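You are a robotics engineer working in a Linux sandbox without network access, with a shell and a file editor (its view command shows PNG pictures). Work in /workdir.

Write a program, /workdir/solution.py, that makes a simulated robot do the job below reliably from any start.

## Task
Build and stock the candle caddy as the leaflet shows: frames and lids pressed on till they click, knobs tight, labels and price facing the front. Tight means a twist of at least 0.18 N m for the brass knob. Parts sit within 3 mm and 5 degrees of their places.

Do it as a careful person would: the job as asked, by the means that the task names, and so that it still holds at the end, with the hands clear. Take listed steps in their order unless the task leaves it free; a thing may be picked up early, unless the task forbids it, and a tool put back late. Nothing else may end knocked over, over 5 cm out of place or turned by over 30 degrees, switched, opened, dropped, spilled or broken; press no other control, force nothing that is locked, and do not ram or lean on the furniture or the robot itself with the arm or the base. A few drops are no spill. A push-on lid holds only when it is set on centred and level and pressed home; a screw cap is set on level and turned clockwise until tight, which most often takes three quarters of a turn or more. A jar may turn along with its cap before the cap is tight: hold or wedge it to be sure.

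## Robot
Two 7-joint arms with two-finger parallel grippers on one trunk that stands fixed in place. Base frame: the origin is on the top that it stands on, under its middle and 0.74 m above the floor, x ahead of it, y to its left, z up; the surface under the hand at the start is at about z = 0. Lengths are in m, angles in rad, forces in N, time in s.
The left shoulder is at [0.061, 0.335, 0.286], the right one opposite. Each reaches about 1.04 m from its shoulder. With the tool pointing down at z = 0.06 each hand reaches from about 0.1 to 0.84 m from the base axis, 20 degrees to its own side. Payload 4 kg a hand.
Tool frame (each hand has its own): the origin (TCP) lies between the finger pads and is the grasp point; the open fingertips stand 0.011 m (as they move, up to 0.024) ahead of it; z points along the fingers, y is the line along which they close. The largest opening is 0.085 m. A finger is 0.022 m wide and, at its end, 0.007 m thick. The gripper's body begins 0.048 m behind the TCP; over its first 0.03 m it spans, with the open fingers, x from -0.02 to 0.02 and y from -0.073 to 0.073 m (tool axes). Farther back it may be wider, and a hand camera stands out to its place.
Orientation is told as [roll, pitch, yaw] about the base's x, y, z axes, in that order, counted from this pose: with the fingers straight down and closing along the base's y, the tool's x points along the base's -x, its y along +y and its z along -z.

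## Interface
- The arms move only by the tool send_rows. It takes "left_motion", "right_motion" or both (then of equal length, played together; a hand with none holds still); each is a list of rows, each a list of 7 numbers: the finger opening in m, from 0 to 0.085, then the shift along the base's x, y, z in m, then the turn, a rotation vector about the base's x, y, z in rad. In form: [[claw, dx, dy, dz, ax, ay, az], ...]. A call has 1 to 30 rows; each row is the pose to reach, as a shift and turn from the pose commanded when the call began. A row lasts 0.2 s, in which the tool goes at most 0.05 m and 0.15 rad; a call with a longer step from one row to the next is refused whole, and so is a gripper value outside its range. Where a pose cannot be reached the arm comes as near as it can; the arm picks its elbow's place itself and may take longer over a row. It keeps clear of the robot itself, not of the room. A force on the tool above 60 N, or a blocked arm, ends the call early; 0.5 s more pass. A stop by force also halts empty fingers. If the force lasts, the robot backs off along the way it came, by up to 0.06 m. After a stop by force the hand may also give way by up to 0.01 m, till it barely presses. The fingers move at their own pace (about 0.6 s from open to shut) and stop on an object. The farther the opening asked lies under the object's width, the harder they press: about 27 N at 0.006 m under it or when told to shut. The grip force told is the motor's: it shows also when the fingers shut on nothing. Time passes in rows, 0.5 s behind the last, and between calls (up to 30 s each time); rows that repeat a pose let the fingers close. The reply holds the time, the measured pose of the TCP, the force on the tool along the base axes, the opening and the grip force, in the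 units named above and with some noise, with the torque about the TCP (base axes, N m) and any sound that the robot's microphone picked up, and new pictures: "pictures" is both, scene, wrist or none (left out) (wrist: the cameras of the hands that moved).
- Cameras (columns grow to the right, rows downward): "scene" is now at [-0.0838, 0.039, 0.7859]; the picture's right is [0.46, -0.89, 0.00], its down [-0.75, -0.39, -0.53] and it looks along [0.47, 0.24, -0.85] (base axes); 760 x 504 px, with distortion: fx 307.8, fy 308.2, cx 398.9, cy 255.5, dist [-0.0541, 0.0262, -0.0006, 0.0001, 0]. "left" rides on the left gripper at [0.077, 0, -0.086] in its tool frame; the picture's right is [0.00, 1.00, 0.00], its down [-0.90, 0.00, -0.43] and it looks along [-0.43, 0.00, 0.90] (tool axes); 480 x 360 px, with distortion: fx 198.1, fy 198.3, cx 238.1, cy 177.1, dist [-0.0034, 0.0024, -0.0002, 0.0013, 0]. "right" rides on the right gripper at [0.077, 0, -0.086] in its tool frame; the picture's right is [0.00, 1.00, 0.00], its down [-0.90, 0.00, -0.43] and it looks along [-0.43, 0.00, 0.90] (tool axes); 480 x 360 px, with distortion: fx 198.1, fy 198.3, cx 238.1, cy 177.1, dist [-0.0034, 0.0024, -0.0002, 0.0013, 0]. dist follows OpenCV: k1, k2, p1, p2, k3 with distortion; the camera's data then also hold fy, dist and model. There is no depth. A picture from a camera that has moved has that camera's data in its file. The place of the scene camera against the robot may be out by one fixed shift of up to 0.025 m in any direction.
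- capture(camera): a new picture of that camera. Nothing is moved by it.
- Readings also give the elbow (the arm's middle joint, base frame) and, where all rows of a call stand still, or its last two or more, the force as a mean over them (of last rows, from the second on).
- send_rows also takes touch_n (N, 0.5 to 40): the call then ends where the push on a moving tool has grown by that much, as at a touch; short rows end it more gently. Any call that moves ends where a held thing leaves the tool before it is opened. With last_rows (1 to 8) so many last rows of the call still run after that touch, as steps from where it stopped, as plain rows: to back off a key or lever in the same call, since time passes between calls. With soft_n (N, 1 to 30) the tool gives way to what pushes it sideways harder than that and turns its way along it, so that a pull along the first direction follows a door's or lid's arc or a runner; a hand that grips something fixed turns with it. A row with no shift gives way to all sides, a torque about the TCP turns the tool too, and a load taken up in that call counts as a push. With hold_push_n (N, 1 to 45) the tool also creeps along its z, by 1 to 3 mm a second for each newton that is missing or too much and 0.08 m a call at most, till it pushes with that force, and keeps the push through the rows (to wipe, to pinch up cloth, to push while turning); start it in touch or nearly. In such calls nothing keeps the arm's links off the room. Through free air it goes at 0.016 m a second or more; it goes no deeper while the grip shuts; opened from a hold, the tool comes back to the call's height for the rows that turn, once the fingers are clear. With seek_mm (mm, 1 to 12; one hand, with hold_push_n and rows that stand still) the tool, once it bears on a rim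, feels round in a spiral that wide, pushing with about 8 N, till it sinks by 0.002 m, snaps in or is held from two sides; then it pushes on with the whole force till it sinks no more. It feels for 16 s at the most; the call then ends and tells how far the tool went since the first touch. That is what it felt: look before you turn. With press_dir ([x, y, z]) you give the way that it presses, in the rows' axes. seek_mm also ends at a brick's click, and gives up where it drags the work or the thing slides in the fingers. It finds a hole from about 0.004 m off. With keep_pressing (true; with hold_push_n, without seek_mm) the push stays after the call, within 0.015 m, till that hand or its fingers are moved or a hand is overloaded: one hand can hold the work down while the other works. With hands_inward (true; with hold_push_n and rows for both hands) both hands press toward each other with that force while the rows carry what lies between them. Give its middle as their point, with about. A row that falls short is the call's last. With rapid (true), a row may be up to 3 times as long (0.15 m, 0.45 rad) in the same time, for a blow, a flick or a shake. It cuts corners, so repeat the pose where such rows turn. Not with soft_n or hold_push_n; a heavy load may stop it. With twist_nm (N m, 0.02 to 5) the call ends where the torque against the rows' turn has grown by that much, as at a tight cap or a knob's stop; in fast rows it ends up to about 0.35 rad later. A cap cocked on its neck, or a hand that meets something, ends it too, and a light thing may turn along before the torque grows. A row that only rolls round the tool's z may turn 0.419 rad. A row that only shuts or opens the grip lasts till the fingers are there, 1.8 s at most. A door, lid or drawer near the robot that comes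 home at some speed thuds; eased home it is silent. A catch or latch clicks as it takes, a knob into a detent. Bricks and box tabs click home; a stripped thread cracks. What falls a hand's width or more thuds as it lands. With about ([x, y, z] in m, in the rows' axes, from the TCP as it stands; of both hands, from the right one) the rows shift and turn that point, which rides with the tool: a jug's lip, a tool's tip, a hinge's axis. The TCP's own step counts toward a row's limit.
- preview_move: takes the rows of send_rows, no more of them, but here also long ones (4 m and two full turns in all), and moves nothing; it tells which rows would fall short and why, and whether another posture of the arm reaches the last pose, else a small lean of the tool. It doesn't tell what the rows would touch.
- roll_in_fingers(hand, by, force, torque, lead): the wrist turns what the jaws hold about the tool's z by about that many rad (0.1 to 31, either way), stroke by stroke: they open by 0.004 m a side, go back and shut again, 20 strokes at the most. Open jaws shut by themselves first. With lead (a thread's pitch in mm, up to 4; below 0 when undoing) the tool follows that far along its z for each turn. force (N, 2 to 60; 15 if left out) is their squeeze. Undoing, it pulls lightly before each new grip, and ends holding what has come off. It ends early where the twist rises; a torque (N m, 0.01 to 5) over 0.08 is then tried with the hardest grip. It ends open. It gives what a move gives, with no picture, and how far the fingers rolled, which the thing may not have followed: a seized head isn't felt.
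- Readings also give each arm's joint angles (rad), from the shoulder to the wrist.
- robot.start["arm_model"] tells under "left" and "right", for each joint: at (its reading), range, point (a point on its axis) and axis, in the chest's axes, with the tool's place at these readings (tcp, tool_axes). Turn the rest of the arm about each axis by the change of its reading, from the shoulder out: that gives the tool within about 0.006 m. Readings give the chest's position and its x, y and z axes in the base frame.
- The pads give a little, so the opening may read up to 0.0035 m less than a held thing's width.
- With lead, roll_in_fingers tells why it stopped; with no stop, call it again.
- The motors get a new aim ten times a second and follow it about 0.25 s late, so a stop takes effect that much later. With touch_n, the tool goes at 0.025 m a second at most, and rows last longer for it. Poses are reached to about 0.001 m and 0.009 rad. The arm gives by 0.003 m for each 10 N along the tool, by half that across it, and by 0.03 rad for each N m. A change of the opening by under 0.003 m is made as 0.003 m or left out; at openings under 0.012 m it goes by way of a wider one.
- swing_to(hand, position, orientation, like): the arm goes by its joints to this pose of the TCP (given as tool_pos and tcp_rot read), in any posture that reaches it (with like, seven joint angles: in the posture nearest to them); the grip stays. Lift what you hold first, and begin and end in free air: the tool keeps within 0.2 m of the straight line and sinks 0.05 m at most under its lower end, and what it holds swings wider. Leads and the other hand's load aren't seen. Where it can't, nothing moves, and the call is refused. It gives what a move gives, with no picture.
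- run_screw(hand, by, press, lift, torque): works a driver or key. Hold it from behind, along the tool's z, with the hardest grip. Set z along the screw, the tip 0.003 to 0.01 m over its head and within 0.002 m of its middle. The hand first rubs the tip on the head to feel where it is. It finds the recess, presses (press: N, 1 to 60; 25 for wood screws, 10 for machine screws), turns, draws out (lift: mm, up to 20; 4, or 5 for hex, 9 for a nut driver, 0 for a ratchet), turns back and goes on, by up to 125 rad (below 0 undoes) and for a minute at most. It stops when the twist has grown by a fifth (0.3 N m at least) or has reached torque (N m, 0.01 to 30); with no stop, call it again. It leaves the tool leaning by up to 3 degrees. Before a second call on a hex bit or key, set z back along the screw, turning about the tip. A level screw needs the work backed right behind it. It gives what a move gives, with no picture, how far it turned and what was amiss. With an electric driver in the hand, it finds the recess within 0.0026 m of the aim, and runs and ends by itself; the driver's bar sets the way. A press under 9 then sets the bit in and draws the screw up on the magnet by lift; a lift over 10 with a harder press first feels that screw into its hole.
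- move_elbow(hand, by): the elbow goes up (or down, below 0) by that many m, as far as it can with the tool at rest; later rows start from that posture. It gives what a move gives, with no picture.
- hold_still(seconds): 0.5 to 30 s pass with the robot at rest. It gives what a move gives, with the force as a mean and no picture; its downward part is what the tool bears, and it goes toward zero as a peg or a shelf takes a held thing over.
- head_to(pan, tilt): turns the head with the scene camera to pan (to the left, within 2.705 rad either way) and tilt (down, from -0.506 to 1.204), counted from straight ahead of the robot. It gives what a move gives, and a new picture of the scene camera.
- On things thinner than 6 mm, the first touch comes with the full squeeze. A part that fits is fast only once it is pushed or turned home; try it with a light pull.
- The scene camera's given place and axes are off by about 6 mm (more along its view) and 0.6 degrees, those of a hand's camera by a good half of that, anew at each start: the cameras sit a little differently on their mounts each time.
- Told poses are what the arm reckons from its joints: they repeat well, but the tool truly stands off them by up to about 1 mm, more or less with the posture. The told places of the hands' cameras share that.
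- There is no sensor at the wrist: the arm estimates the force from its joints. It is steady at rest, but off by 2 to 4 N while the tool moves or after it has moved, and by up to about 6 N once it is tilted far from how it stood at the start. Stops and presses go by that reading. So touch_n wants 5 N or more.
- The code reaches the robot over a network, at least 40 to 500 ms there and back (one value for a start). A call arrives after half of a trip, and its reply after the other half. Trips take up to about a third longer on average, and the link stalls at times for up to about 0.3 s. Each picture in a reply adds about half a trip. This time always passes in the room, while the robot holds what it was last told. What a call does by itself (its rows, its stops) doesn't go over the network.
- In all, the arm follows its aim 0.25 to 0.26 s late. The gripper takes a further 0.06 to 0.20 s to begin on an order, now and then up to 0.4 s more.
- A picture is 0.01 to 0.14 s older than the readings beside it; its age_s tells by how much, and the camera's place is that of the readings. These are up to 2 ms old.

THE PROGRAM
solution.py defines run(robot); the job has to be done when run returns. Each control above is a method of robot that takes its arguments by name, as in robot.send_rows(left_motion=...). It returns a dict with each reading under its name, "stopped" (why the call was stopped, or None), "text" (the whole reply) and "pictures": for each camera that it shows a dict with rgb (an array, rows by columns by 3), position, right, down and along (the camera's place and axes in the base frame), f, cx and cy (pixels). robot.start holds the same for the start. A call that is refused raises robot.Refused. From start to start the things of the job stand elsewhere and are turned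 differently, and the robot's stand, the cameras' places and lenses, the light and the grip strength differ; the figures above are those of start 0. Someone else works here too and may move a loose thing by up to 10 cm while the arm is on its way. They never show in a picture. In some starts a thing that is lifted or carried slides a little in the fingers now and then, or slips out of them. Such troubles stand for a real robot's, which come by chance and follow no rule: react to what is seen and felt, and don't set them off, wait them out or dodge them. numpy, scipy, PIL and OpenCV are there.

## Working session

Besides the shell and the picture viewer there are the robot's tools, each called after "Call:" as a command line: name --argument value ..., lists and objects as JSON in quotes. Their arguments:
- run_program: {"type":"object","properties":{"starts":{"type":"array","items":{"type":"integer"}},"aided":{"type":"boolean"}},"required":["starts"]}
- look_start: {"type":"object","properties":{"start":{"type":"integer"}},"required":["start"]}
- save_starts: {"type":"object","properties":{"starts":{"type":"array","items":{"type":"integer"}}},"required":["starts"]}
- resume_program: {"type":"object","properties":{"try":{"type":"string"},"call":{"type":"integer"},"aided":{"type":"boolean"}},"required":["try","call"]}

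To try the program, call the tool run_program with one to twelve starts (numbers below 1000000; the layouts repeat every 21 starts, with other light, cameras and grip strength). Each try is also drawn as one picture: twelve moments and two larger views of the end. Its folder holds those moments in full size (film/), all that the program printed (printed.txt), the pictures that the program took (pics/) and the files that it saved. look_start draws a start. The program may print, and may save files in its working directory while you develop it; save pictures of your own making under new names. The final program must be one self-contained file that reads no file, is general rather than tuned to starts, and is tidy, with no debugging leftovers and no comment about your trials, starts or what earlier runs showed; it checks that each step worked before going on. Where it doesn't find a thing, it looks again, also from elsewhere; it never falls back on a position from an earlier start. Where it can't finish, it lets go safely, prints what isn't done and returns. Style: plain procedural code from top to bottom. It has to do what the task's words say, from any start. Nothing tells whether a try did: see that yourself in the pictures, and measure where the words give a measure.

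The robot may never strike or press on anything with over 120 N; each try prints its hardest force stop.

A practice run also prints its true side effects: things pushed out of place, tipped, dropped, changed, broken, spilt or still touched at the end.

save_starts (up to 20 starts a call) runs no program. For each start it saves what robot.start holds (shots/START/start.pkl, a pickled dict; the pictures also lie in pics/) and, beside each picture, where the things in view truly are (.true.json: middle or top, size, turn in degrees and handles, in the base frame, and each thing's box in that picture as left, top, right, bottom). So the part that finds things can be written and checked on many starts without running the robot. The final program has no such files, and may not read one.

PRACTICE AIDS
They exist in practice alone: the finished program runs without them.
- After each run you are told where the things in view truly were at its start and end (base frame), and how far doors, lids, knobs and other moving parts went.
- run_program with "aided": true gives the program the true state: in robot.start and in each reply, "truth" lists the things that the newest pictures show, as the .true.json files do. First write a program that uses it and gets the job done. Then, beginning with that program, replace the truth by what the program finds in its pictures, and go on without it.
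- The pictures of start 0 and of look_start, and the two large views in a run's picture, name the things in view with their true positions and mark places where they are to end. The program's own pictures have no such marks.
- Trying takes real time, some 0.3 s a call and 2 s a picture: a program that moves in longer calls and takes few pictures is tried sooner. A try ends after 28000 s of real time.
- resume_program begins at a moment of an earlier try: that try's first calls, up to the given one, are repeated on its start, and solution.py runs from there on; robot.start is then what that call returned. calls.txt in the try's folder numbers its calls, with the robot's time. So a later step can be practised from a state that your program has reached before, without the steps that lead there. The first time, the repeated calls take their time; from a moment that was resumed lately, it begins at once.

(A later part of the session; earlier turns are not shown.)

```bash
cd /workdir; cat src/50_find* src/55_look*
```

```text
# ---------------------------------------------------------------- finding things on the table

# Mean and spread of log brightness, log red/green and log green/blue, with the table as white.
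TINTS = {"table": ((-0.15, 0.0, 0.01), (0.25, 0.03, 0.05)), "floor": ((-0.2, 0.03, 0.15), (0.2, 0.03, 0.05)),
         "iron": ((-1.35, 0.07, 0.1), (0.35, 0.05, 0.08)), "brown": ((-0.95, 0.22, 0.18), (0.35, 0.07, 0.09)),
         "green": ((-0.95, -0.1, 0.13), (0.35, 0.06, 0.09)), "oak": ((-0.4, 0.19, 0.33), (0.2, 0.045, 0.06)),
         "brass": ((-0.6, 0.23, 0.85), (0.35, 0.08, 0.25)), "wax": ((-0.42, 0.09, 0.18), (0.15, 0.025, 0.035))}
# How each kind looks from above: at which height it shows its outline, in which tints, and its least score.
LOOKS = {"base": (0.0109, ("iron",), 0.55), "tier": (0.002, ("iron",), 0.55), "bar": (0.012, ("brown",), 0.45),
         "rack": (0.026, ("oak",), 0.45), "stand": (0.015, ("oak",), 0.45), "lid": (0.015, ("oak",), 0.6),
         "knob": (0.014, ("brass",), 0.4), "candle": (0.045, ("brown", "green", "wax"), 0.43),
         "frame": (0.006, ("iron",), 0.3), "sign": (0.002, ("iron", "oak"), 0.3)}
CELL = 0.004
GRID = np.stack(np.meshgrid(np.arange(0.0, 0.74, CELL), np.arange(-0.42, 0.86, CELL)), -1)
TABLE_TOP = (np.linalg.norm(GRID, axis=2) > 0.08) & (GRID[..., 0] < 0.66) & (GRID[..., 1] > WALL)


def tints_in(view):
    """For each pixel the odds of each tint, and whether the gripper and the things known in the view leave it free."""
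    if "tints" not in view:
        rgb = cv2.GaussianBlur(view["rgb"], (0, 0), 0.6) + 0.02
        features = np.log(np.stack([rgb.mean(2), rgb[..., 0] / rgb[..., 1], rgb[..., 1] / rgb[..., 2]], -1))
        odds = {name: (1 + (((features - mean) / spread) ** 2).sum(2) / 6) ** -4.5 / np.prod(spread)
                for name, (mean, spread) in TINTS.items()}
        total = sum(odds.values()) + 1
        view["tints"] = {name: (odd / total).astype(np.float32) for name, odd in odds.items()}
        rows, columns = rgb.shape[:2]
        pixels = np.stack(np.meshgrid(np.arange(2, columns, 4), np.arange(2, rows, 4)), -1)
        free = np.isinf(cast(view, [(hand_solids(view["gap"]), view["tool"])] + view.get("known", []), pixels)[1])
        view["free"] = cv2.resize(cv2.erode(free.astype(np.float32), np.ones((3, 3))), (columns, rows))
    return view["tints"], view["free"]


def share_at(views, tints, points):
    """The share of the tints at a 2-d array of points, as the views have it together, and how well each is seen."""
    total, weights = 0, 0
    for view in views:
        odds, free = tints_in(view)
        pixels, eye = project(view, points), view["camera"][:3, 3]
        weight = (sample(free, pixels) > 0.9) * in_picture(view, pixels, 2) * (
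            eye[2] / np.linalg.norm(points - eye, axis=2)) ** 4
        total, weights = total + weight * sample(sum(odds[tint] for tint in tints), pixels), weights + weight
    return (total / (weights + 1e-6)).astype(np.float32), weights


def sightings(views, kind, axes=np.eye(3)):
    """Poses at which the views show the outline of a kind with its axes turned so, each with a score, the best first."""
    height, tints, _ = LOOKS[family(kind)]
    rest, radius = resting(kind, axes), np.linalg.norm(np.abs(axes[:2]) @ BOUNDS[kind]["half"])
    height = height if axes[2, 2] > 0.5 else middle_of(kind, rest)[2, 3]
    share, weights = share_at(views, tints, np.dstack([GRID, np.full(GRID.shape[:2], height)]))
    size = int((radius + 0.02) / CELL)
    x, y = np.meshgrid(*[CELL * np.arange(-size, size + 1)] * 2)
    beyond = gaps_to(SHAPES[kind], apply(inverse(rest), np.dstack([x, y, 0 * x + height])).reshape(-1, 3))
    inside, band = np.clip(0.3 - beyond / CELL, 0, 1), (beyond > 0.004) & (beyond < 0.016)
    pattern = (inside / inside.sum() - band / band.sum()).reshape(x.shape)
    yaws = [0.0] if is_round(kind) and abs(axes[2, 2]) > 0.5 else around(int(2 * PI * radius / 0.008))
    scores = [cv2.filter2D(share, -1, cv2.warpAffine(
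        pattern, cv2.getRotationMatrix2D((size, size), -np.degrees(yaw), 1), x.shape), borderType=cv2.BORDER_CONSTANT)
        for yaw in yaws]
    score, turned = np.max(scores, 0) * (weights > 0.02) * state["open"], np.argmax(scores, 0)
    peaks = np.argwhere((score > 0.15) & (score == cv2.dilate(score, np.ones((9, 9)))))
    found = [(score[i, j], upright(*GRID[i, j], 0, yaws[turned[i, j]]) @ rest) for i, j in peaks]
    return sorted(found, key=lambda sighting: -sighting[0])


def mean_share(views, tints, pose, x, y, z):
    """The share of the tints in a box, given by its ranges in a thing's frame."""
    points = np.stack(np.meshgrid(*(np.linspace(*span, 5) for span in (x, y, z))), -1).reshape(5, -1, 3)
    share, weights = share_at(views, tints, apply(pose, points))
    return (share * weights).sum() / (weights.sum() + 1e-6)


def colour_fits(views, kind, pose):
    """Whether a candle at a pose has the colour of a kind."""
    green, brown = (mean_share(views, (tint,), pose, (-0.018, 0.018), (-0.018, 0.018), (0.005, 0.05))
                    for tint in ("green", "brown"))
    return family(kind) != "candle" or (green > 0.6 * brown) == (kind == "green candle")


def holder_in_front(views, pose):
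    """The base's pose, turned so that its sign holder is where the views show it."""
    return max((pose @ frame((0, shift, 0), turn(z=flip)) for flip in (0, PI) for shift in (-0.004, 0, 0.004)),
               key=lambda p: mean_share(views, ("iron",), p, (-0.025, 0.025), (-0.062, -0.056), (0.01, 0.016))
               - mean_share(views, ("iron",), p, (-0.025, 0.025), (0.056, 0.062), (0.01, 0.016)) - apart(p, pose))


def taken(pose, things):
    """Whether one of the things stands at a place."""
    return any(gaps_to([BOUNDS[thing["kind"]]], apply(inverse(thing["pose"]), [(*pose[:2, 3], 0.01)])) < 0.008
               for thing in things)


def spot(views, kind, known, strictness):
    """The upright sightings of a kind that none of the known things explains, the best first."""
    poses = [pose for score, pose in sightings(views, kind)
             if score > strictness * LOOKS[family(kind)][2] and not taken(pose, known) and colour_fits(views, kind, pose)]
    return [holder_in_front(views, pose) for pose in poses] if kind == "base" else poses


# ---------------------------------------------------------------- looking at things

ON_TABLE = {"base": 1, "tier": 1, "bar": 1, "rack": 1, "lid": 5, "stand": 1, "knob": 2,
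            "green candle": 2, "brown candle": 3}
IN_HOLDERS = {"rack": [("frame", (x, 0, 0.006)) for x in (-0.045, 0.045)], "stand": [("sign", (0, 0, 0.006))]}
STANDING = (0.008, 0.008, FIXED, FIXED, FIXED, 0.1)
LEAST_AGREEMENT = 0.55
# The ways in which a dropped part may come to rest on the table.
UPRIGHT, ON_SIDE, ON_BEVEL, ON_HEAD = np.eye(3), turn(y=PI / 2), turn(y=2.34), turn(y=PI)
FALLS = {"candle": (UPRIGHT, ON_SIDE), "lid": (UPRIGHT, ON_SIDE, ON_HEAD), "frame": (ON_SIDE,),
         "knob": (UPRIGHT, ON_SIDE, ON_BEVEL, ON_HEAD), "sign": (turn(x=PI / 2), turn(x=-PI / 2)),
         "bar": (UPRIGHT, turn(x=PI / 2))}


def home_in(view, thing, spread, pivot=None):
    """Fits a thing to a view, if need be from several first guesses. Returns its pose, or None if it isn't there."""
    if pivot is None:
        pivot = middle_of(thing["kind"], thing["pose"]) if is_tipped(thing["pose"]) else thing["pose"]
    levers = np.r_[1, 1, 1, [np.linalg.norm(BOUNDS[thing["kind"]]["half"])] * 3]
    steps = [share * np.r_[corner, 0, 0, 0] * spread for corner in CORNERS for share in (0.5, 1.2)]
    steps += [share * step for step in np.diag(spread) for share in (-1.7, -0.8, 0.8, 1.7)]
    guesses = [np.zeros(6)]
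    for step in sorted(steps, key=lambda step: np.linalg.norm(step * levers)):
        if np.linalg.norm((guesses - step) * levers, axis=1).min() > 0.0028:
            guesses.append(step)
    results = []
    for guess in guesses:
        results.append(fit([view], thing, spread, pivot, guess))
        if results[-1][1] > 0.93 and results[-1][2] >= 15:
            break
    pose, agreement, count = max(results, key=lambda r: r[1] * min(r[2], 30) - 100 * distance(r[0], thing["pose"]))
    return pose if count >= 10 and agreement > (LEAST_AGREEMENT if count < 40 else 0.42) else None


def sight(view, thing, spread=STANDING, pivot=None):
    """Corrects a thing's pose by a view. If it isn't there, it counts as lost, or what it stands in does."""
    pose = home_in(view, thing, spread, pivot)
    if pose is None:
        thing["lost"] = not thing.get("placed")
        next(other for other in state["things"] if rests_on(thing, other) and not other["support"])["lost"] = True
        raise Mishap(f"the {thing['kind']} is not where it was")
    put(thing, pose)


def viewpoints(hand, at, away, leans):
    """Clear tool poses, all round, from which a hand's camera sees a point."""
    target = np.array([0.077, 0, -0.086]) + away * np.array([-np.sin(0.35), 0, np.cos(0.35)])
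    solids, points = moving_solids(hand, state["load"]), obstacles(state["load"] and state["load"]["thing"])
    poses = [pointing(at, heading, lean) @ frame(-target) for lean in leans for heading in around(16)]
    return [pose for pose in poses if posture(hand, pose) is not None and clearance(solids, pose, points) > 0.025]


def overviews(hand):
    """Takes views of the whole table, ring by ring, and yields all views so far after each ring."""
    views = []
    for radius, bearings in ((0.42, (1.1, 0.5, -0.1, -0.7, -1.25)), (0.27, (-1.0, -0.3, 0.4, 1.1)),
                             (0.54, (0.8, 0.2, -0.4, -1.0))):
        for bearing in bearings:
            bearing = bearing if hand == "left" else 0.7 - bearing / 2
            at = state["shoulder"][hand][:2] + radius * np.array([np.cos(bearing), np.sin(bearing)])
            travel(hand, pointing((*at, 0.4), bearing, -0.12))
            views.append(take_view(hand))
        yield views


def survey():
    """Finds all parts, and notes what else the hands have to keep clear of."""
    for strictness, views in zip((1, 0.8, 0.6), overviews("left")):
        found = []
        for kind, count in ON_TABLE.items():
            found += [{"kind": kind, "pose": pose, "support": None}
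                      for pose in spot(views, kind, found, strictness)[:count]]
        if len(found) == sum(ON_TABLE.values()):
            break
    else:
        raise Mishap("some parts are not to be seen")
    state["things"] = found + [{"kind": kind, "pose": holder["pose"] @ frame(at), "support": holder,
                                "holder": (holder, frame(at))}
                               for holder in found for kind, at in IN_HOLDERS.get(holder["kind"], [])]
    fence_off()


def fence_off():
    """Notes where there is surely table, and the leaflet, which leans back behind the parts beside the left arm."""
    points = np.vstack([apply(thing["pose"], SURFACES[thing["kind"]]) for thing in state["things"]])
    state["table"] = cv2.convexHull(points[:, :2].astype(np.float32))
    foot = points[points[:, 1] > 0.42, 0].min(initial=0.3) - 0.005
    leaflet = [(x, y, min(0.27, 1.6 * (foot - x))) for x in np.arange(foot, -0.1, -0.007) for y in np.arange(0.39, 0.86, 0.01)]
    state["fixtures"] = np.vstack([state["fixtures"], leaflet])
    state["open"] = TABLE_TOP & ((GRID[..., 0] > foot - 0.03) | (GRID[..., 1] < 0.37))


def calibrate(hand, base):
    """Finds how a camera truly sits on its hand, from views of the base taken all round."""
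    poses = [pose for side in SIDES
             for pose in viewpoints(hand, apply(base["pose"], (0.07 * side, 0, 0.025)), 0.24, (0, -0.4, 0.4))]
    chosen = poses[:1]
    while 0 < len(chosen) < 8:
        chosen.append(max(poses, key=lambda pose: min(np.linalg.norm((pose - other)[:3] * (1, 1, 3, 8))
                                                      for other in chosen)))
    views = []
    for pose in sorted(chosen, key=lambda pose: posture(hand, pose)[6]):
        travel(hand, pose)
        views.append(take_view(hand))
    places = [home_in(view, base, (0.008, 0.008, 0.004, 0.01, 0.01, 0.1)) for view in views]
    change, agreement = np.zeros(12), [0, 0]
    for reach in (2, 5, 3, 2) if sum(place is not None for place in places) >= 3 else ():
        edges = [(view, find_edges(view, expected_edges(view, SHAPES["base"], place, surroundings(view, base)), reach))
                 for view, place in zip(views, places) if place is not None]

        def misfits(c):
            return [misses(view, some, base["pose"] @ nudge(c[6:]), SWELL, view["told"] @ nudge(c[:6]))[some["found"]]
                    for view, some in edges]

        for scale in (4, 1):
            change = solve(lambda c: np.concatenate(misfits(c)), change,
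                           np.r_[[0.004] * 3, [0.008] * 3, 0.01, 0.01, FIXED, FIXED, FIXED, 0.1], scale * reach / 6, 400)
        agreement = [np.mean(np.abs(misfit) < 0.8) for misfit in misfits(change)]
        views = [dict(view, camera=view["told"] @ nudge(change[:6])) for view in views]
        places = [base["pose"] @ nudge(change[6:])] * len(views)
    if sorted(agreement)[1] < 0.7:
        base["lost"] = True
        raise Mishap(f"the {hand} camera's views of the base do not agree")
    state["mount"][hand] = nudge(change[:6])
    put(base, places[0])


def views_round(hand, at, away, leans):
    """Takes views of a point from three sides, and yields all views so far after each."""
    views, first = [], heading_of(tool(hand))
    for side in (0, 2.1, -2.1):
        poses = viewpoints(hand, at, away, leans)
        poses = [pose for pose in poses if all(abs(wrap(heading_of(pose) - heading_of(view["tool"]))) > 0.6 for view in views)]
        if poses:
            travel(hand, min(poses, key=lambda pose: abs(wrap(heading_of(pose) - first - side))))
            views.append(take_view(hand))
            yield views


def mouth_on_top(views, candle):
    """The pose of a lying candle, turned so that its top is the end that the views show dark."""
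    x, y = np.meshgrid(*[np.linspace(-0.013, 0.013, 7)] * 2)
    darker = 0
    for view, side in product(views, SIDES):
        colours, weights = colours_at(view, candle, np.dstack([x, y, 0 * x + 0.031 * (1 + side)]), np.array([0, 0, side]))
        darker += side * (weights * (0.26 - colours.mean(2))).sum()
    return candle["pose"] if darker > 0 else candle["pose"] @ frame((0, 0, 0.062), turn(x=PI))


def likely_rests(views, thing):
    """The ways in which the views suggest that a part may rest on the table, the likeliest first."""
    kind = thing["kind"]
    known = [(SHAPES[other["kind"]], other["pose"]) for other in state["things"] if not rests_on(other, thing)]
    for view in views:
        view.setdefault("known", known)
    seen = [sighting for axes in FALLS[family(kind)] for sighting in sightings(views, kind, axes)[:3]]
    return [pose for score, pose in sorted(seen, key=lambda s: -s[0]) if score > 0.25 and colour_fits(views, kind, pose)]


def examine(hand, thing, guesses):
    """Looks closely at the first of some guesses how a part rests. Returns the pose that the views bear out, if any."""
    kind, results = thing["kind"], []
    place, away = middle_of(kind, guesses[0]), max(0.22, 2.6 * np.linalg.norm(BOUNDS[kind]["half"]))
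    views = max(views_round(hand, place[:3, 3], away, (0.3, 0)), key=len, default=[])
    if not views:
        return None
    for guess in (guess for guess in guesses + likely_rests(views, thing) if apart(middle_of(kind, guess), place) < 0.03):
        middle, was = middle_of(kind, guess), thing["pose"]
        for yaw in around(1 if abs(guess[2, 2]) > 0.95 else 12 if is_round(kind) else 2):
            thing["pose"] = middle @ frame(axes=turn(z=yaw)) @ inverse(middle) @ guess
            results += [fit(views, thing, (0.008, 0.008, FIXED, FIXED, FIXED, 0.2), middle, np.r_[step, 0, 0, 0, 0])
                        for step in 0.005 * np.array([(0, 0), (1, 0), (-1, 0), (0, 1), (0, -1)])]
        thing["pose"] = was
    pose, agreement, count = max(results, key=lambda result: result[1] ** 2 * result[2] ** 0.5)
    if family(kind) == "candle" and is_tipped(pose):       # gloss and shade blur its outline
        return mouth_on_top(views, dict(thing, pose=pose)) if agreement > 0.4 and count >= 50 else None
    return pose if agreement > 0.65 and count >= 25 else None


def search(hand, thing):
    """Finds a thing again that has been moved or dropped: first from close by, then from all over the table."""
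    kind, was, tried = thing["kind"], thing["pose"], []
    known = [other for other in state["things"] if not rests_on(other, thing)]
    for views in chain(views_round(hand, (*middle_of(kind, was)[:2, 3], 0), 0.42, (0, -0.3)), overviews(hand)):
        pose = home_in(views[-1], thing, STANDING)
        if family(kind) in FALLS:
            guesses, pose = [pose] * (pose is not None) + likely_rests(views, thing), None
            for first, guess in enumerate(guesses):
                if pose is None and all(apart(middle_of(kind, guess), other) > 0.02 for other in tried):
                    tried.append(middle_of(kind, guess))
                    pose = examine(hand, thing, guesses[first:])
        elif pose is None:
            places = [place @ frame(axes=turn(z=flip)) for place in spot(views, kind, known, 0.8)[:1]
                      for flip in around(1 if kind == "base" else 2)]
            pose = min(places, key=lambda place: np.linalg.norm(turn_between(place, was)), default=None)
        if pose is not None:
            put(thing, pose)
            thing.update(lost=False, front=False, support=thing["support"] if distance(pose, was) < 0.005 else None)
            return
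    raise Mishap(f"the {kind} is nowhere to be seen")


def colours_at(view, thing, points, normals):
    """The colours at a 2-d array of points on a thing, and how squarely the view shows each."""
    world, eye = apply(thing["pose"], points), view["camera"][:3, 3]
    pixels = project(view, world)
    depth = cast(view, [(SHAPES[thing["kind"]], thing["pose"])] + surroundings(view, thing), pixels)[1]
    shown = in_picture(view, pixels, 2) & (depth > np.linalg.norm(world - eye, axis=2) - 0.003)
    facing = (unit(eye - world) * (normals @ thing["pose"][:3, :3].T)).sum(2)
    return sample(view["rgb"], pixels) + 0.02, np.clip(facing - 0.15, 0, 1) * shown


def read_label(views, candle):
    """Turns a candle's pose so that its label faces -y. Returns whether the leaf on the label was measured."""
    glass, middle, foot = (0.013, 0.016, 0.057, 0.059), np.linspace(0.035, 0.049, 8), (0.024, 0.026)
    angles, heights = np.meshgrid(around(180), np.r_[glass, middle, foot])
    normals = np.dstack([np.sin(angles), -np.cos(angles), np.zeros_like(angles)])
    paper = 0                          # above zero where the label's height is untinted, and lighter than the glass
    for view in views:
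        colours, weights = colours_at(view, candle, 0.0235 * normals + heights[..., None] * (0, 0, 1), normals)
        redness, facing = np.log(colours[4:, :, 0] / colours[4:, :, 1]), weights[2:12].min(0)
        lighter = np.log(colours[4:12, :, 0].mean(0) / colours[:4, :, 0].mean(0))
        likeness = np.minimum((lighter - 0.13) / 0.08, (0.14 - np.abs(redness).min(0)) / 0.04)
        paper = paper + np.clip(likeness, -1, 1) * np.minimum(facing, 0.1)
    off = np.abs(wrap(angles[0][:, None] - angles[0]))
    direction = angles[0, np.argmax((paper * (np.clip(8 * (0.82 - off), 0, 1) + 0.05 * np.cos(off))).sum(1))]
    redness, shown, measured = redness[:8].mean(0), facing > 0, False
    for _ in range(3):
        off = wrap(angles[0] - direction)
        leaf, flanks = np.abs(off) < 0.4, (np.abs(np.abs(off) - 0.53) < 0.13) & shown
        if not flanks.any() or not shown[np.abs(off) < 0.3].all() or np.median(paper[flanks]) <= 0:
            break
        excess = np.maximum(redness - np.median(redness[flanks]) - 0.04, 0) * leaf
        measured = excess.max() > 0.08
        if measured:
            direction += (excess * off).sum() / excess.sum()
    if measured or not candle.get("front"):
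        candle["pose"] = candle["pose"] @ frame(axes=turn(z=direction))
    return measured


def read_price(views, sign):
    """Turns the sign's pose so that its slate face is at -y. Returns whether a face was seen."""
    x, z = np.meshgrid(np.linspace(-0.025, 0.025, 15), np.linspace(0.016, 0.03, 6))
    for side in SIDES:
        normals = np.dstack([0 * x, side + 0 * x, 0 * x])
        colours, weights = colours_at(views[-1], sign, np.dstack([x, 0.002 * side + 0 * x, z]), normals)
        if (weights > 0.1).mean() > 0.5:
            red, _, blue = np.median(colours[weights > 0.1], axis=0)
            if (red / blue < 1.35) != (side < 0):
                sign["pose"] = sign["pose"] @ frame(axes=turn(z=PI))
            return True
    return False


def find_front(hand, thing):
    """Looks at a candle or the sign from its likeliest front till that is known. Returns the view that tells."""
    read = read_price if thing["kind"] == "sign" else read_label
    poses, views = viewpoints(hand, apply(thing["pose"], (0, 0, 0.035)), 0.21, (0.2, -0.1, -0.4)), []
    while poses and len(views) < 5:
        pose = min(poses, key=lambda pose: abs(wrap(heading_of(pose) - yaw_of(thing["pose"]) + PI / 2))
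                   - 0.6 * (pose[:2, 2] @ -pose[:2, 0]))
        poses = [other for other in poses if abs(wrap(heading_of(other) - heading_of(pose))) > 0.3]
        travel(hand, pose)
        views.append(take_view(hand))
        sight(views[-1], thing)
        if read(views, thing):
            return views[-1]
    return None
```

```bash
cd /workdir; cat src/60_plan* src/70_handle*
```

```text
# ---------------------------------------------------------------- choosing hand and grip

# How a kind of part is handled:
#   spots       points between the pads, the best first; lowest: the height down to which the fingers reach
#   middle      the height at which it is held when it has fallen over
#   width       between the pads; heading: the camera's side; leans: of the hand, the best first
#   directions  in how many the grip can be turned round the part; even: whether the part fits in each of them
#   lift        from this far above, the part is looked at and taken; hover: the same for its seat
#   entry       this far above its seat the part first meets it; depth: once below this, it is in
Handling = namedtuple("Handling", "spots lowest middle width heading leans directions even lift hover entry depth")
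LEANS = (0, -0.2, 0.2, -0.4, 0.4, -0.6, 0.6)
HANDLING = {
    "candle": Handling([(0, 0, 0.046)], 0.031, 0.038, 0.047, -PI / 2, LEANS, 24, False, 0.06, 0.04, 0.008, 0.004),
    "lid": Handling([(0, 0, 0.012)], 0.0045, 0.0115, 0.0485, 0, LEANS[:5], 16, True, 0.07, 0.035, 0.006, 0.0034),
    "frame": Handling([(0, 0, 0.2)], 0.186, 0.14, 0.016, 0, LEANS[:5], 2, True, 0.085, 0.05, 0.024, 0.012),
    "tier": Handling([(0, 0, 0.023)], 0.006, 0.012, 0.0595, 0, LEANS[:5], 2, True, 0.13, 0.16, 0.135, 0.01),
    "bar": Handling([(x, 0, 0.009) for x in (0.05, 0.085, -0.11, 0.12)], 0.002, 0.008, 0.022, 0, LEANS, 2, True,
                    0.08, 0.06, 0.028, 0.008),
    "knob": Handling([(0, 0, 0.012)], 0.0045, 0.011, 0.0255, 0, LEANS[:1], 16, True, 0.07, 0.035, 0.0065, 0.003),
    "sign": Handling([(0, y, 0.021) for y in (-0.006, -0.0085)], 0.0125, 0.015, 0.06, -PI / 2, (0.3, 0.2, 0.4, 0.55),
                     1, False, 0.07, 0.045, 0.01, 0.005),
    "stand": Handling([(0, 0, 0.011)], 0.005, 0.009, 0.04, 0, LEANS[:5], 2, False, 0.07, 0.05, 0.002, 0.003)}
SPARE = 0.016                          # the fingers open this much wider than what they take
SQUEEZE = 0.0075                       # and are told to shut this much narrower
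SKIM = 0.001                           # the fingertips stay this far over the table


def handling_of(thing):
    return HANDLING[family(thing["kind"])]


def grips_for(thing, goal):
    """Tool poses in a part's frame with which it can be taken and set at goal: (effort, the grip in each direction)."""
    how = handling_of(thing)
    tipped = is_tipped(thing["pose"], goal)
    spots, leans = ([(0, 0, how.middle)], np.linspace(-2.5, 2.5, 36)) if tipped else (how.spots, how.leans)
    spins = [frame(axes=turn(z=direction)) for direction in around(max(how.directions, 2 * tipped))]
    for (rank, point), lean in product(enumerate(spots), leans):
        grips = [spin @ pointing(point, how.heading, lean) for spin in spins]
        if tipped:
            ends = [min((pose @ grip for grip in grips), key=lambda end: end[2, 2]) for pose in (thing["pose"], goal)]
            effort = 4 + 4 * max(end[2, 2] for end in ends)
            past = min(0.008, *((end[2, 3] - SKIM - 0.011 * abs(end[2, 0])) / max(-end[2, 2], 0.1) for end in ends))
        else:
            effort = rank + 2 * abs(lean - leans[0])
            past = (point[2] - how.lowest - 0.011 * abs(np.sin(lean))) / np.cos(lean)
        if effort < 2.05 or not tipped:
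            yield effort, [grip @ frame((0, 0, past - tip_of(how.width))) for grip in grips]


def strain(hand, pose, lift, solids, points):
    """How awkward it is for a hand to come down to a pose from lift above it; infinite if it can't."""
    low, high = (posture(hand, above(pose, height)) for height in (0, lift))
    if low is None or high is None or abs(pose[2, 1]) > 0.2 or over_table(solids, pose) < SKIM / 2:
        return np.inf
    room = min(clearance(solids, above(pose, height), points) for height in (0, lift / 2, lift))
    folds = np.array([low[3], high[3]])
    return (np.inf if room < 0.0005 else 0) + 120 * max(0, 0.01 - room) + 2 * max(0, abs(low[6]) - 2.3) \
        + 4 * np.maximum(0, np.maximum(0.75 - folds, folds - 2.35)).max()


def plan(thing, goal):
    """The easiest way to bring a thing to goal: effort, hand, its pose at the thing and its grip at goal. Or None."""
    how, points = handling_of(thing), obstacles(thing)
    solids = hand_solids(how.width + SPARE)
    round_about = [points[np.linalg.norm(points[:, :2] - pose[:2, 3], axis=1) < 0.32] for pose in (thing["pose"], goal)]
    whim = np.random.default_rng(state["mishaps"])     # after mishaps, other ways get their turn
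    best = {"effort": np.inf}
    for hand in HANDS:
        for effort, grips in grips_for(thing, goal):
            effort += 0.8 * (hand in state["parked"]) + 0.4 * (hand == "right")
            luck = whim.uniform(0, 0.3 * state["mishaps"], len(grips))
            if effort >= best["effort"]:
                continue
            take, leave = (np.array([strain(hand, pose @ grip, lift, solids, some) for grip in grips])
                           for pose, lift, some in zip((thing["pose"], goal), (how.lift, how.hover), round_about))
            if thing.get("front"):
                take += np.minimum(np.abs(wrap(around(len(grips)))), 1) ** 2 * 1.5     # keep the label in view
            first, second = (np.array([(0 if angles is None else angles[6]) for angles in (
                posture(hand, pose @ grip) for grip in grips)]) for pose in (thing["pose"], goal))
            take += luck + 0.15 * np.abs(first - reading(hand, "joint angles")[6])
            if thing["kind"] == "knob":
                leave += 0.5 * np.maximum(0, MIRROR[hand] * second + 0.5)      # keep room for the wrist to roll
            totals = effort + take[:, None] + leave + 0.1 * np.abs(first[:, None] - second)
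            totals[~(how.even | np.eye(len(grips), dtype=bool))] = np.inf
            i, j = np.unravel_index(totals.argmin(), totals.shape)
            if totals[i, j] < best["effort"] and route(
                    hand, above(thing["pose"] @ grips[i], how.lift), above(goal @ grips[j], how.hover),
                    {"thing": thing, "held": inverse(grips[i]), "width": how.width}):
                best = {"effort": totals[i, j], "hand": hand, "grasp": thing["pose"] @ grips[i], "grip": grips[j]}
    return best if "hand" in best else None


def effort_of(thing, goal):
    way = plan(thing, goal)
    return way["effort"] if way else np.inf


def room_beside(pose):
    """How far a place lies from the line between the caddy's frames."""
    x, y, _ = np.abs(apply(inverse(state["base"]["pose"]), pose[:3, 3]))
    return np.hypot(max(0, x - POST_X), y)


def free_places(thing, axes):
    """Free poses on the table for a thing with its axes turned so, those in easiest reach of both arms first."""
    points, box, rest = obstacles(thing), [BOUNDS[thing["kind"]]], resting(thing["kind"], axes)
    places = [place for place in GRID[::8, ::8].reshape(-1, 2) if room_beside(upright(*place, 0, 0)) > 0.125
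              and cv2.pointPolygonTest(state["table"], tuple(place.tolist()), True) > 0.02]
    places.sort(key=lambda at: sum((np.linalg.norm(at - shoulder[:2]) - 0.45) ** 2 for shoulder in state["shoulder"].values()))
    for count, place in enumerate(places):
        poses = (upright(*place, 0, yaw) @ rest for yaw in around(12) * 5 + count)
        yield from islice((pose for pose in poses if clearance(box, pose, points) > 0.025), 2)


def stopover(mover, thing, goals):
    """A place to which mover can be taken so that thing, which is it or stands in it, can go on to one of the goals."""
    start, best = mover["pose"], (np.inf, None)
    for count, place in enumerate(free_places(mover, start[:3, :3])):
        effort = effort_of(mover, place)
        if effort < best[0]:
            put(mover, place)
            effort += min(effort_of(thing, goal) for goal in goals)
            put(mover, start)
            best = min(best, (effort, place), key=lambda choice: choice[0])
        if count >= (16 if best[1] is not None else 80):
            break
    if best[1] is None:
        raise Mishap(f"no hand can bring the {thing['kind']} to its place")
    return best[1]


# ---------------------------------------------------------------- taking and setting down

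NEARBY = (0.002, 0.002, FIXED, FIXED, FIXED, 0.01)
PERCHED = (0.0005, 0.002, 0.003, 0.02, 0.02, 0.01)
LEANING = (0.002, 0.0005, FIXED, 0.1, FIXED, 0.01)
IN_FINGERS = (0.0007, 0.0005, 0.005, 0.015, 0.04, 0.01)     # a load slides down, or swings between the pads
HIDING = ("tier", "bar", "knob")       # in the hand, these hide their seats
PROBES = [0.0013 * side * np.array([x, y, 0])
          for x, y in ((0, 0), (0, 1), (1, 0), (0, 2), (1.2, 1.2), (1.2, -1.2), (2, 0)) for side in SIDES]


def place_of(support, seat):
    return support["pose"] @ seat if support else seat


def approach(thing, goal):
    """Brings a hand over a thing, as far as need be for the thing to be seen. Returns the way it is to be taken."""
    how, hand = handling_of(thing), None
    for _ in range(4):
        way = plan(thing, goal)
        if way is None:
            break
        if hand == way["hand"] and np.linalg.norm(turn_between(tool(hand), way["grasp"])) < 0.45:
            return way
        hand = way["hand"]
        travel(hand, above(way["grasp"], how.lift), min(OPEN, how.width + SPARE))
        if is_tipped(thing["pose"], goal):
            return way
        view = take_view(hand)
        for other in state["things"]:
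            if not other["support"] and not rests_on(thing, other) and apart(other["pose"], thing["pose"]) < 0.11:
                pose = home_in(view, other, STANDING)
                put(other, other["pose"] if pose is None else pose)
        sight(view, thing)
    raise Mishap(f"the {thing['kind']} cannot be taken as it stands")


def fetch(thing, goal):
    """Takes a thing up with a grip in which it can be set down at goal."""
    how, way, tipped = handling_of(thing), approach(thing, goal), is_tipped(thing["pose"], goal)
    hand, grasp, pose = way["hand"], way["grasp"], None
    unseen = tipped or (thing["kind"] == "sign" and way["grip"][2, 2] > -0.94)     # too flat a view to measure it
    thing["pose"] = grasp @ inverse(way["grip"])       # a part that fits in several directions has no front of its own
    if not lower(hand, grasp, touch_n=TOUCH) or distance(tool(hand), grasp) < 0.003:
        settle(hand, grasp, 0.001)
        width = set_gap(hand, how.width - SQUEEZE)
        if abs(width - how.width) < 0.003:
            pose = tool(hand) @ inverse(way["grip"]) if unseen else home_in(take_view(hand), thing, NEARBY)
    if pose is None:
        thing["lost"] = tipped
        set_gap(hand, min(OPEN, how.width + SPARE))
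        rise(hand, above(grasp, how.lift)[2, 3] - tool(hand)[2, 3])
        raise Mishap(f"the fingers have missed the {thing['kind']}")
    state["load"] = {"thing": thing, "hand": hand, "held": inverse(tool(hand)) @ pose, "width": width, "tries": 0,
                     "grip": inverse(pose) @ tool(hand), "unseen": unseen,
                     "from": (thing["support"], inverse(place_of(thing["support"], np.eye(4))) @ pose)}
    thing["support"] = None
    rise(hand, how.lift)


def check_load(view):
    """Measures how the load sits in the fingers now."""
    load = state["load"]
    thing, here = load["thing"], view["tool"]
    spread = np.array(IN_FINGERS) * ((0.4, 1, 1, 1, 0.25, 1) if thing["kind"] == "sign" else 1)     # only its top shows
    pose = home_in(view, thing, spread, pointing(here[:3, 3], heading_of(here)))
    if pose is None:
        raise Mishap(f"the {thing['kind']} has shifted in the fingers")
    put(thing, pose)
    if family(thing["kind"]) == "candle" and thing.get("front"):
        read_label([view], thing)
    load["held"] = inverse(here) @ thing["pose"]


def set_down(support, seat):
    """Lowers the load into its seat on a support, or onto the table, and keeps hold of it."""
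    load = state["load"]
    hand, how = load["hand"], handling_of(load["thing"])
    travel(hand, above(place_of(support, seat) @ inverse(load["held"]), how.hover))
    for probe in PROBES[load["thing"].get("misplaced", 0):]:
        view = take_view(hand)
        if not load["unseen"]:
            check_load(view)
        if support and load["thing"]["kind"] not in HIDING:
            sight(view, support, NEARBY, place_of(support, seat))
        goal = place_of(support, seat @ frame(probe)) @ inverse(load["held"])
        if np.linalg.norm(turn_between(tool(hand), goal)) > 0.25:
            travel(hand, above(goal, how.hover))
        over = above(goal, how.entry + 0.004)
        landed = lower(hand, over, touch_n=TOUCH)
        if not landed:
            settle(hand, over, 0.0006, load["held"][:3, 3])
            near = above(state["aim"][hand], -how.entry)
            landed = follow(hand, line(state["aim"][hand], near, 0.02) + line(near, above(near, -0.013), 0.00105),
                            touch_n=TOUCH)
        if landed and tool(hand)[2, 3] - goal[2, 3] < (how.depth if support else 0.01):
            return
        rise(hand, goal[2, 3] + how.hover - tool(hand)[2, 3])
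    raise Mishap(f"the {load['thing']['kind']} does not go into its place")


def let_go(support, seat):
    """Opens the fingers on a load that stands in its seat, and takes the hand up."""
    load, state["load"] = state["load"], None
    thing, how = load["thing"], handling_of(load["thing"])
    put(thing, place_of(support, seat))
    thing.update(support=support, hand=load["hand"], grip=inverse(thing["pose"]) @ tool(load["hand"]))
    set_gap(load["hand"], min(OPEN, how.width + SPARE))
    rise(load["hand"], how.lift)


def put_back():
    """Returns the load to where it was taken from; by feel, if it sits too askew to be measured."""
    load = state["load"]
    hand, (support, seat) = load["hand"], load["from"]
    if load["tries"] < 3 and holding():
        set_down(support, seat)
    else:
        grasp = place_of(support, seat) @ load["grip"]
        load.update(tries=3, width=float(reading(hand, "finger_gap")), held=above(inverse(load["grip"]), 0.04))
        travel(hand, above(grasp, handling_of(load["thing"]).lift + 0.02))
        settle(hand, state["aim"][hand], 0.0006)
        glide(hand, above(grasp, -0.003), 0.003, touch_n=TOUCH)
        load["thing"]["lost"] = True
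    let_go(support, seat)


def recover():
    """Sorts out what a mishap has left: a load that is gone or will not go in, and things that are lost."""
    load = state["load"]
    if load:
        call("hold_still", seconds=0.5)
    if load and reading(load["hand"], "finger_gap") < state["gap"][load["hand"]] + 0.002:
        state["load"], thing, (support, seat) = None, load["thing"], load["from"]
        fell_back = apart(thing["pose"], place_of(support, seat)) < 0.02
        put(thing, place_of(support, seat) if fell_back else upright(*thing["pose"][:2, 3], 0, yaw_of(thing["pose"])))
        thing.update(lost=True, support=support if fell_back else None)
        rise(load["hand"], 0.05)
    elif load:
        load["tries"] += 1
        if load["tries"] > 1 or not holding():
            put_back()
    for thing in state["things"]:
        if thing.get("lost"):
            search(state["load"]["hand"] if state["load"] else "left", thing)


def persist(action, *arguments):
    """Does something, and begins it anew after a mishap."""
    points = obstacles()
    state.update(stops=[], tall=points[(points[:, 2] > 0.2) & (points[:, 0] > 0.15)])
    for state["mishaps"] in range(12):
        try:
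            recover()
            return action(*arguments)
        except (Mishap, ValueError) as mishap:
            print(f"Trying again: {mishap}")
            last = mishap
    raise last
```

```bash
cd /workdir; cat src/80_steps* src/90_run*
```

```text
# ---------------------------------------------------------------- the steps of the leaflet

# Name, kind of part, what it goes on, and where on that.
STEPS = [("left lower candle", "brown candle", "base", (-0.085, 0, 0.0117)),
         ("middle lower candle", "green candle", "base", (0, 0, 0.0117)),
         ("right lower candle", "brown candle", "base", (0.085, 0, 0.0117)),
         ("left lower lid", "lid", "left lower candle", (0, 0, 0.0565)),
         ("middle lower lid", "lid", "middle lower candle", (0, 0, 0.0565)),
         ("right lower lid", "lid", "right lower candle", (0, 0, 0.0565)),
         ("left frame", "frame", "base", (-POST_X, 0, 0.012)),
         ("right frame", "frame", "base", (POST_X, 0, 0.012)),
         ("upper tier", "tier", "base", (0, 0, 0.1277)),
         ("left upper candle", "green candle", "upper tier", (-0.05, 0, 0.003)),
         ("right upper candle", "brown candle", "upper tier", (0.05, 0, 0.003)),
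         ("left upper lid", "lid", "left upper candle", (0, 0, 0.0565)),
         ("right upper lid", "lid", "right upper candle", (0, 0, 0.0565)),
         ("handle bar", "bar", "base", (0, 0, 0.2345)),
         ("left knob", "knob", "left frame", (0, 0, 0.2441)),
         ("right knob", "knob", "right frame", (0, 0, 0.2441)),
         ("price sign", "sign", "base", (0, -0.0576, 0.008))]
THREAD, PITCH = 0.0056, 0.001          # a knob runs this far down its stud in all, and in each turn


def hover_over(thing):
    """Brings the hand that has set a part down over it again, with the fingers open."""
    how = handling_of(thing)
    over, opening = above(thing["pose"] @ thing["grip"], how.lift), min(OPEN, how.width + SPARE)
    if distance(tool(thing["hand"]), over) > 0.025 or state["gap"][thing["hand"]] != opening:
        travel(thing["hand"], over, opening)


def press_home(hand, forces):
    """Pushes straight down, harder and harder, till a click has been heard. Returns whether it was."""
    for force in forces:
        if "snap" not in state["heard"]:
            follow(hand, [state["aim"][hand]] * 10, hold_push_n=force, press_dir=[0, 0, -1])
    return "snap" in state["heard"]


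def press_lid(hand, lid):
    """Presses on the middle of a lid with the shut fingertips."""
    axes = state["aim"][hand][:3, :3]
    edge = np.array([-0.011 * np.sign(axes[2, 0].round(1)), 0, tip_of(0)])
    set_gap(hand, 0)
    lower(hand, frame(apply(lid["pose"], (0, 0, 0.022)) - axes @ edge, axes), touch_n=TOUCH)
    lid["fast"] = lid["placed"] = press_home(hand, (24, 36))
    rise(hand, 0.05)
    if not lid["fast"]:
        raise Mishap("the lid does not click")
    put(lid, lid["support"]["pose"] @ lid["seat"])


def true_up(lid):
    """Looks whether a candle has slid or turned while its lid went on, and sets it right by the lid."""
    hand, candle, how = lid["hand"], lid["support"], HANDLING["lid"]
    for allowed in (0.0015, 0.0018, 0.0022):
        view = find_front(hand, candle)
        if view is None:
            raise Mishap("the candle's label is not to be seen")
        for thing in (candle["support"], candle):
            sight(view, thing, NEARBY, candle["pose"])
        goal = candle["support"]["pose"] @ candle["seat"]
        if apart(candle["pose"], goal) < allowed and abs(turn_between(candle["pose"], goal)[2]) < 25 * allowed:
            return
        hover_over(lid)
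        lower(hand, lid["pose"] @ lid["grip"], touch_n=TOUCH)
        set_gap(hand, how.width - SQUEEZE)
        held = inverse(tool(hand)) @ candle["pose"]
        held[1, 3] = 0                 # the fingers have centred it
        glide(hand, goal @ inverse(held))
        settle(hand, goal @ inverse(held), 0.0005)
        put(candle, goal)
        set_gap(hand, how.width + SPARE)
        rise(hand, how.lift)
    raise Mishap("the candle does not stand true")


def roll(hand, knob, by, torque):
    """Turns a knob on its stud, clockwise by above zero. Returns whether the twist has risen to torque."""
    reply = call("roll_in_fingers", hand=hand, by=by, force=20, lead=1000 * PITCH * np.sign(by), torque=torque)
    state["aim"][hand] = tool(hand)
    knob["turned"] = max(0, knob["turned"] + reply["fingers rolled"])
    set_gap(hand, HANDLING["knob"].width + SPARE)
    return "twist" in str(reply["stopped"])


def screw_on(hand, knob):
    """Runs a knob down its stud till it is tight; where it jams on the way, it is backed off a turn."""
    how, loose = HANDLING["knob"], knob["pose"] @ knob["grip"]
    start, stiff = pointing(loose[:3, 3], polar(hand, loose)[1] + 1), False    # from here the wrist has room to roll
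    for _ in range(10):
        sunk = min(THREAD, PITCH * knob["turned"] / (2 * PI))
        travel(hand, above(start, how.lift), how.width + SPARE)
        if lower(hand, above(start, -sunk), touch_n=TOUCH) and tool(hand)[2, 3] > start[2, 3] + 0.003:
            rise(hand, how.lift)
            state["base"]["lost"] = True
            raise Mishap("the knob is not where it was")
        if not stiff:
            stiff = roll(hand, knob, 16, 0.25)
        elif sunk < 0.6 * THREAD:
            roll(hand, knob, -2 * PI, 0.25)
            stiff = False
        else:
            stiff = knob["fast"] = roll(hand, knob, 2, 0.32) or sunk == THREAD
        rise(hand, how.lift)
        if knob["fast"]:
            put(knob, above(knob["pose"], -THREAD))
            return
    knob["placed"] = PITCH * knob["turned"] / (2 * PI) < 2 * THREAD      # else it has not taken to the thread
    raise Mishap("the knob does not come tight")


def carry(thing, seat, support=None):
    """Takes a thing to another place on the table, or into a holder."""
    if not state["load"]:
        fetch(thing, place_of(support, seat))
    set_down(support, seat)
    let_go(support, seat)


def stand_up(thing, support, seat):
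    """Turns a part that has fallen over a quarter turn towards upright, or else on the table so that it can be."""
    if "holder" in thing:
        holder, place = thing["holder"]
        goals = [(place, holder), (place @ frame(axes=turn(z=PI)), holder), (seat, support)]
    else:
        axes = UPRIGHT if lean_of(thing["pose"]) < 2 else ON_SIDE
        goals = [(place, None) for place in islice(free_places(thing, axes), 24)]
    efforts = [effort_of(thing, place_of(holder, place)) for place, holder in goals]
    if min(efforts, default=np.inf) < np.inf:
        carry(thing, *goals[np.argmin(efforts)])
    else:
        carry(thing, stopover(thing, thing, [place_of(holder, place) for place, holder in goals[:8]]))
    search(thing["hand"], thing)


def front_known(thing):
    """Looks for a part's front if it has one. Returns whether there is no doubt left about it."""
    if not thing.get("front") and family(thing["kind"]) in ("candle", "sign"):
        thing["front"] = find_front("left", thing) is not None
        return thing["front"]
    return True


def take_up(thing, support, seat):
    """Gets a part into a hand that can set it in its seat, if need be by way of other places on the table."""
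    for _ in range(4):
        if is_tipped(thing["pose"]):
            stand_up(thing, support, seat)
    if is_tipped(thing["pose"]):
        raise Mishap(f"the {thing['kind']} does not stay upright")
    goal, mover = support["pose"] @ seat, thing
    if thing["support"] and thing["support"]["kind"] == "stand":
        mover = thing["support"]
    if not front_known(thing) or plan(thing, goal) is None:
        if mover is not thing:
            mover.setdefault("home", mover["pose"])
        carry(mover, stopover(mover, thing, [goal]))
    if not front_known(thing):
        raise Mishap(f"the {thing['kind']}'s front is not to be seen")
    fetch(thing, goal)


def make_room():
    """Takes the bar aside if it lies so close that no hand would fit between it and the upper tier."""
    bar = next(thing for thing in state["things"] if thing["kind"] == "bar")
    if room_beside(bar["pose"]) < 0.108 or state["load"]:
        seat = next(frame(at) for _, kind, _, at in STEPS if kind == "bar")
        carry(bar, stopover(bar, bar, [state["base"]["pose"] @ seat]))


def look_ahead(thing, support, seat):
    """Looks at a seat with the empty hand: at a stud from all round, else from where the hand will hold the part."""
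    goal = support["pose"] @ seat
    way = plan(thing, goal)
    if way and thing["kind"] == "knob":
        views = max(views_round(way["hand"], goal[:3, 3], 0.17, (0, -0.3, 0.3)), key=len, default=[])
        pose, agreement, _ = fit(views, support, NEARBY, goal, np.zeros(6))
        if agreement < LEAST_AGREEMENT:
            state["base"]["lost"] = True
            raise Mishap("the stud is not where it was")
        put(support, pose)
    elif way:
        travel(way["hand"], above(goal @ way["grip"], handling_of(thing).hover), OPEN)
        sight(take_view(way["hand"]), support)


def bring(thing, support, seat):
    """Takes a part to its seat and leaves it there; a frame is pressed home first, a knob started on its thread."""
    if state["load"] and state["load"]["thing"] is not thing:
        put_back()
    if not state["load"]:
        if thing["kind"] in HIDING:
            look_ahead(thing, support, seat)
        take_up(thing, support, seat)
    hand, state["heard"] = state["load"]["hand"], ""
    set_down(support, seat)
    if thing["kind"] == "frame" and not press_home(hand, (24, 36)):
        rise(hand, HANDLING["frame"].hover)
        raise Mishap("the frame does not click")
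    if thing["kind"] == "knob":
        thing["turned"] = 0
        roll(hand, thing, 3, 0.25)
    thing.update(seat=seat, placed=True, fast=thing["kind"] in ("frame", "lid") and "snap" in state["heard"])
    let_go(support, seat)


def bar_on_studs(hand, bar):
    """The bar's pose as views from all round show it: down on both frames, or with one end caught on a stud."""
    views = max(views_round(hand, bar["pose"][:3, 3], 0.3, (0.3, 0)), key=len, default=[])
    results = [fit(views, bar, (0.002, 0.002, 0.01, 0.02, 0.08, 0.01), bar["pose"],
                   np.array([0, 0, 0.0138 * abs(side), 0, 0.095 * side, 0])) for side in (0, -1, 1)]
    pose, agreement, _ = max(results, key=lambda result: result[1])
    return pose if agreement > LEAST_AGREEMENT else None


def inspect(thing):
    """Looks whether a part sits right; if not, it counts as loose again."""
    hand, kind, goal = thing["hand"], family(thing["kind"]), thing["support"]["pose"] @ thing["seat"]
    if kind == "bar":
        pose = bar_on_studs(hand, thing)
    else:
        hover_over(thing)
        view = take_view(hand)
        pose = home_in(view, thing, {"tier": PERCHED, "sign": LEANING}.get(kind, NEARBY))
    thing["placed"] = False
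    if pose is None:
        thing["lost"] = True
        raise Mishap(f"the {thing['kind']} has not stayed in its place")
    put(thing, pose)
    if kind == "candle" and not (read_label([view], thing) or find_front(hand, thing)):
        raise Mishap("the candle's label is not to be seen")
    pose, askew = thing["pose"], {"candle": 0.2, "sign": 0.07}.get(kind, 0.05)     # a candle is trued by its lid
    if apart(pose, goal) > 0.0028 or distance(pose, goal) > 0.005 or np.linalg.norm(turn_between(pose, goal)) > askew:
        thing["misplaced"] = thing.get("misplaced", 0) + 1
        raise Mishap(f"the {thing['kind']} does not sit right")
    put(thing, upright(*pose[:2, 3], goal[2, 3], yaw_of(pose)))
    thing["placed"] = True


def install(thing, support, seat):
    """Brings a part to its seat, looks whether it sits right and makes it fast there."""
    if not thing.get("placed"):
        bring(thing, support, seat)
    if thing["kind"] == "knob":
        screw_on(thing["hand"], thing)
    elif not thing["fast"]:
        inspect(thing)
        if thing["kind"] == "lid":
            press_lid(thing["hand"], thing)
    if thing["kind"] == "lid":
        true_up(thing)


def easiest(kind, goal, used):
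    """The unused part of a kind that is easiest to bring to goal."""
    spare = [thing for thing in state["things"] if thing["kind"] == kind and not any(thing is part for part in used)]
    return spare[0] if len(spare) == 1 else min(
        spare, key=lambda thing: effort_of(thing, goal) + 3 * apart(thing["pose"], goal))


def begin(robot):
    """Notes what is known before the robot has looked round."""
    start = robot.start
    state.update(robot=robot, readings=dict(start), things=[], load=None, heard="", parked=set(), mishaps=0,
                 open=TABLE_TOP)
    state["shoulder"] = {hand: np.array([0.06, MIRROR[hand] * 0.33, 0.286]) for hand in HANDS}
    state["aim"] = {hand: tool(hand) for hand in HANDS}
    state["gap"] = {hand: OPEN for hand in HANDS}
    state["mount"] = {hand: np.eye(4) for hand in HANDS}
    state["fixtures"] = surface_points([disc(x, y, (0, 0.36), 0.05, "unknown") for x, y, _ in state["shoulder"].values()]
                                       + [disc(-0.03, 0, (0, 0.7), 0.06, "unknown")], 0.015)


def withdraw():
    """Sets down whatever is still held, and takes both hands clear."""
    load = state["load"]
    for last_resort in (False, True):
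        try:
            if state["load"] and holding():
                if last_resort:
                    glide(load["hand"], above(tool(load["hand"]), -load["thing"]["pose"][2, 3] - 0.01), touch_n=TOUCH)
                    let_go(None, load["thing"]["pose"])
                else:
                    put_back()
        except Mishap as mishap:
            print(f"While letting go: {mishap}")
    state["load"] = None
    for hand in HANDS:
        try:
            park(hand)
        except Mishap as mishap:
            print(f"While taking the {hand} hand clear: {mishap}")


def run(robot):
    begin(robot)
    done = {}
    try:
        persist(survey)
        done["base"] = state["base"] = next(thing for thing in state["things"] if thing["kind"] == "base")
        for hand in HANDS[::-1]:
            persist(calibrate, hand, done["base"])
        for name, kind, support, at in STEPS:
            if kind == "tier":
                persist(make_room)
            part = easiest(kind, done[support]["pose"] @ frame(at), done.values())
            persist(install, part, done[support], frame(at))
            done[name] = part
        for thing in state["things"]:
            if "home" in thing:
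                persist(carry, thing, thing["home"])
        print("The caddy is built and stocked.")
    except Exception as mishap:
        print(f"Stopped: {mishap}. Not done: {', '.join(step[0] for step in STEPS if step[0] not in done) or 'tidying up'}.")
    withdraw()
```

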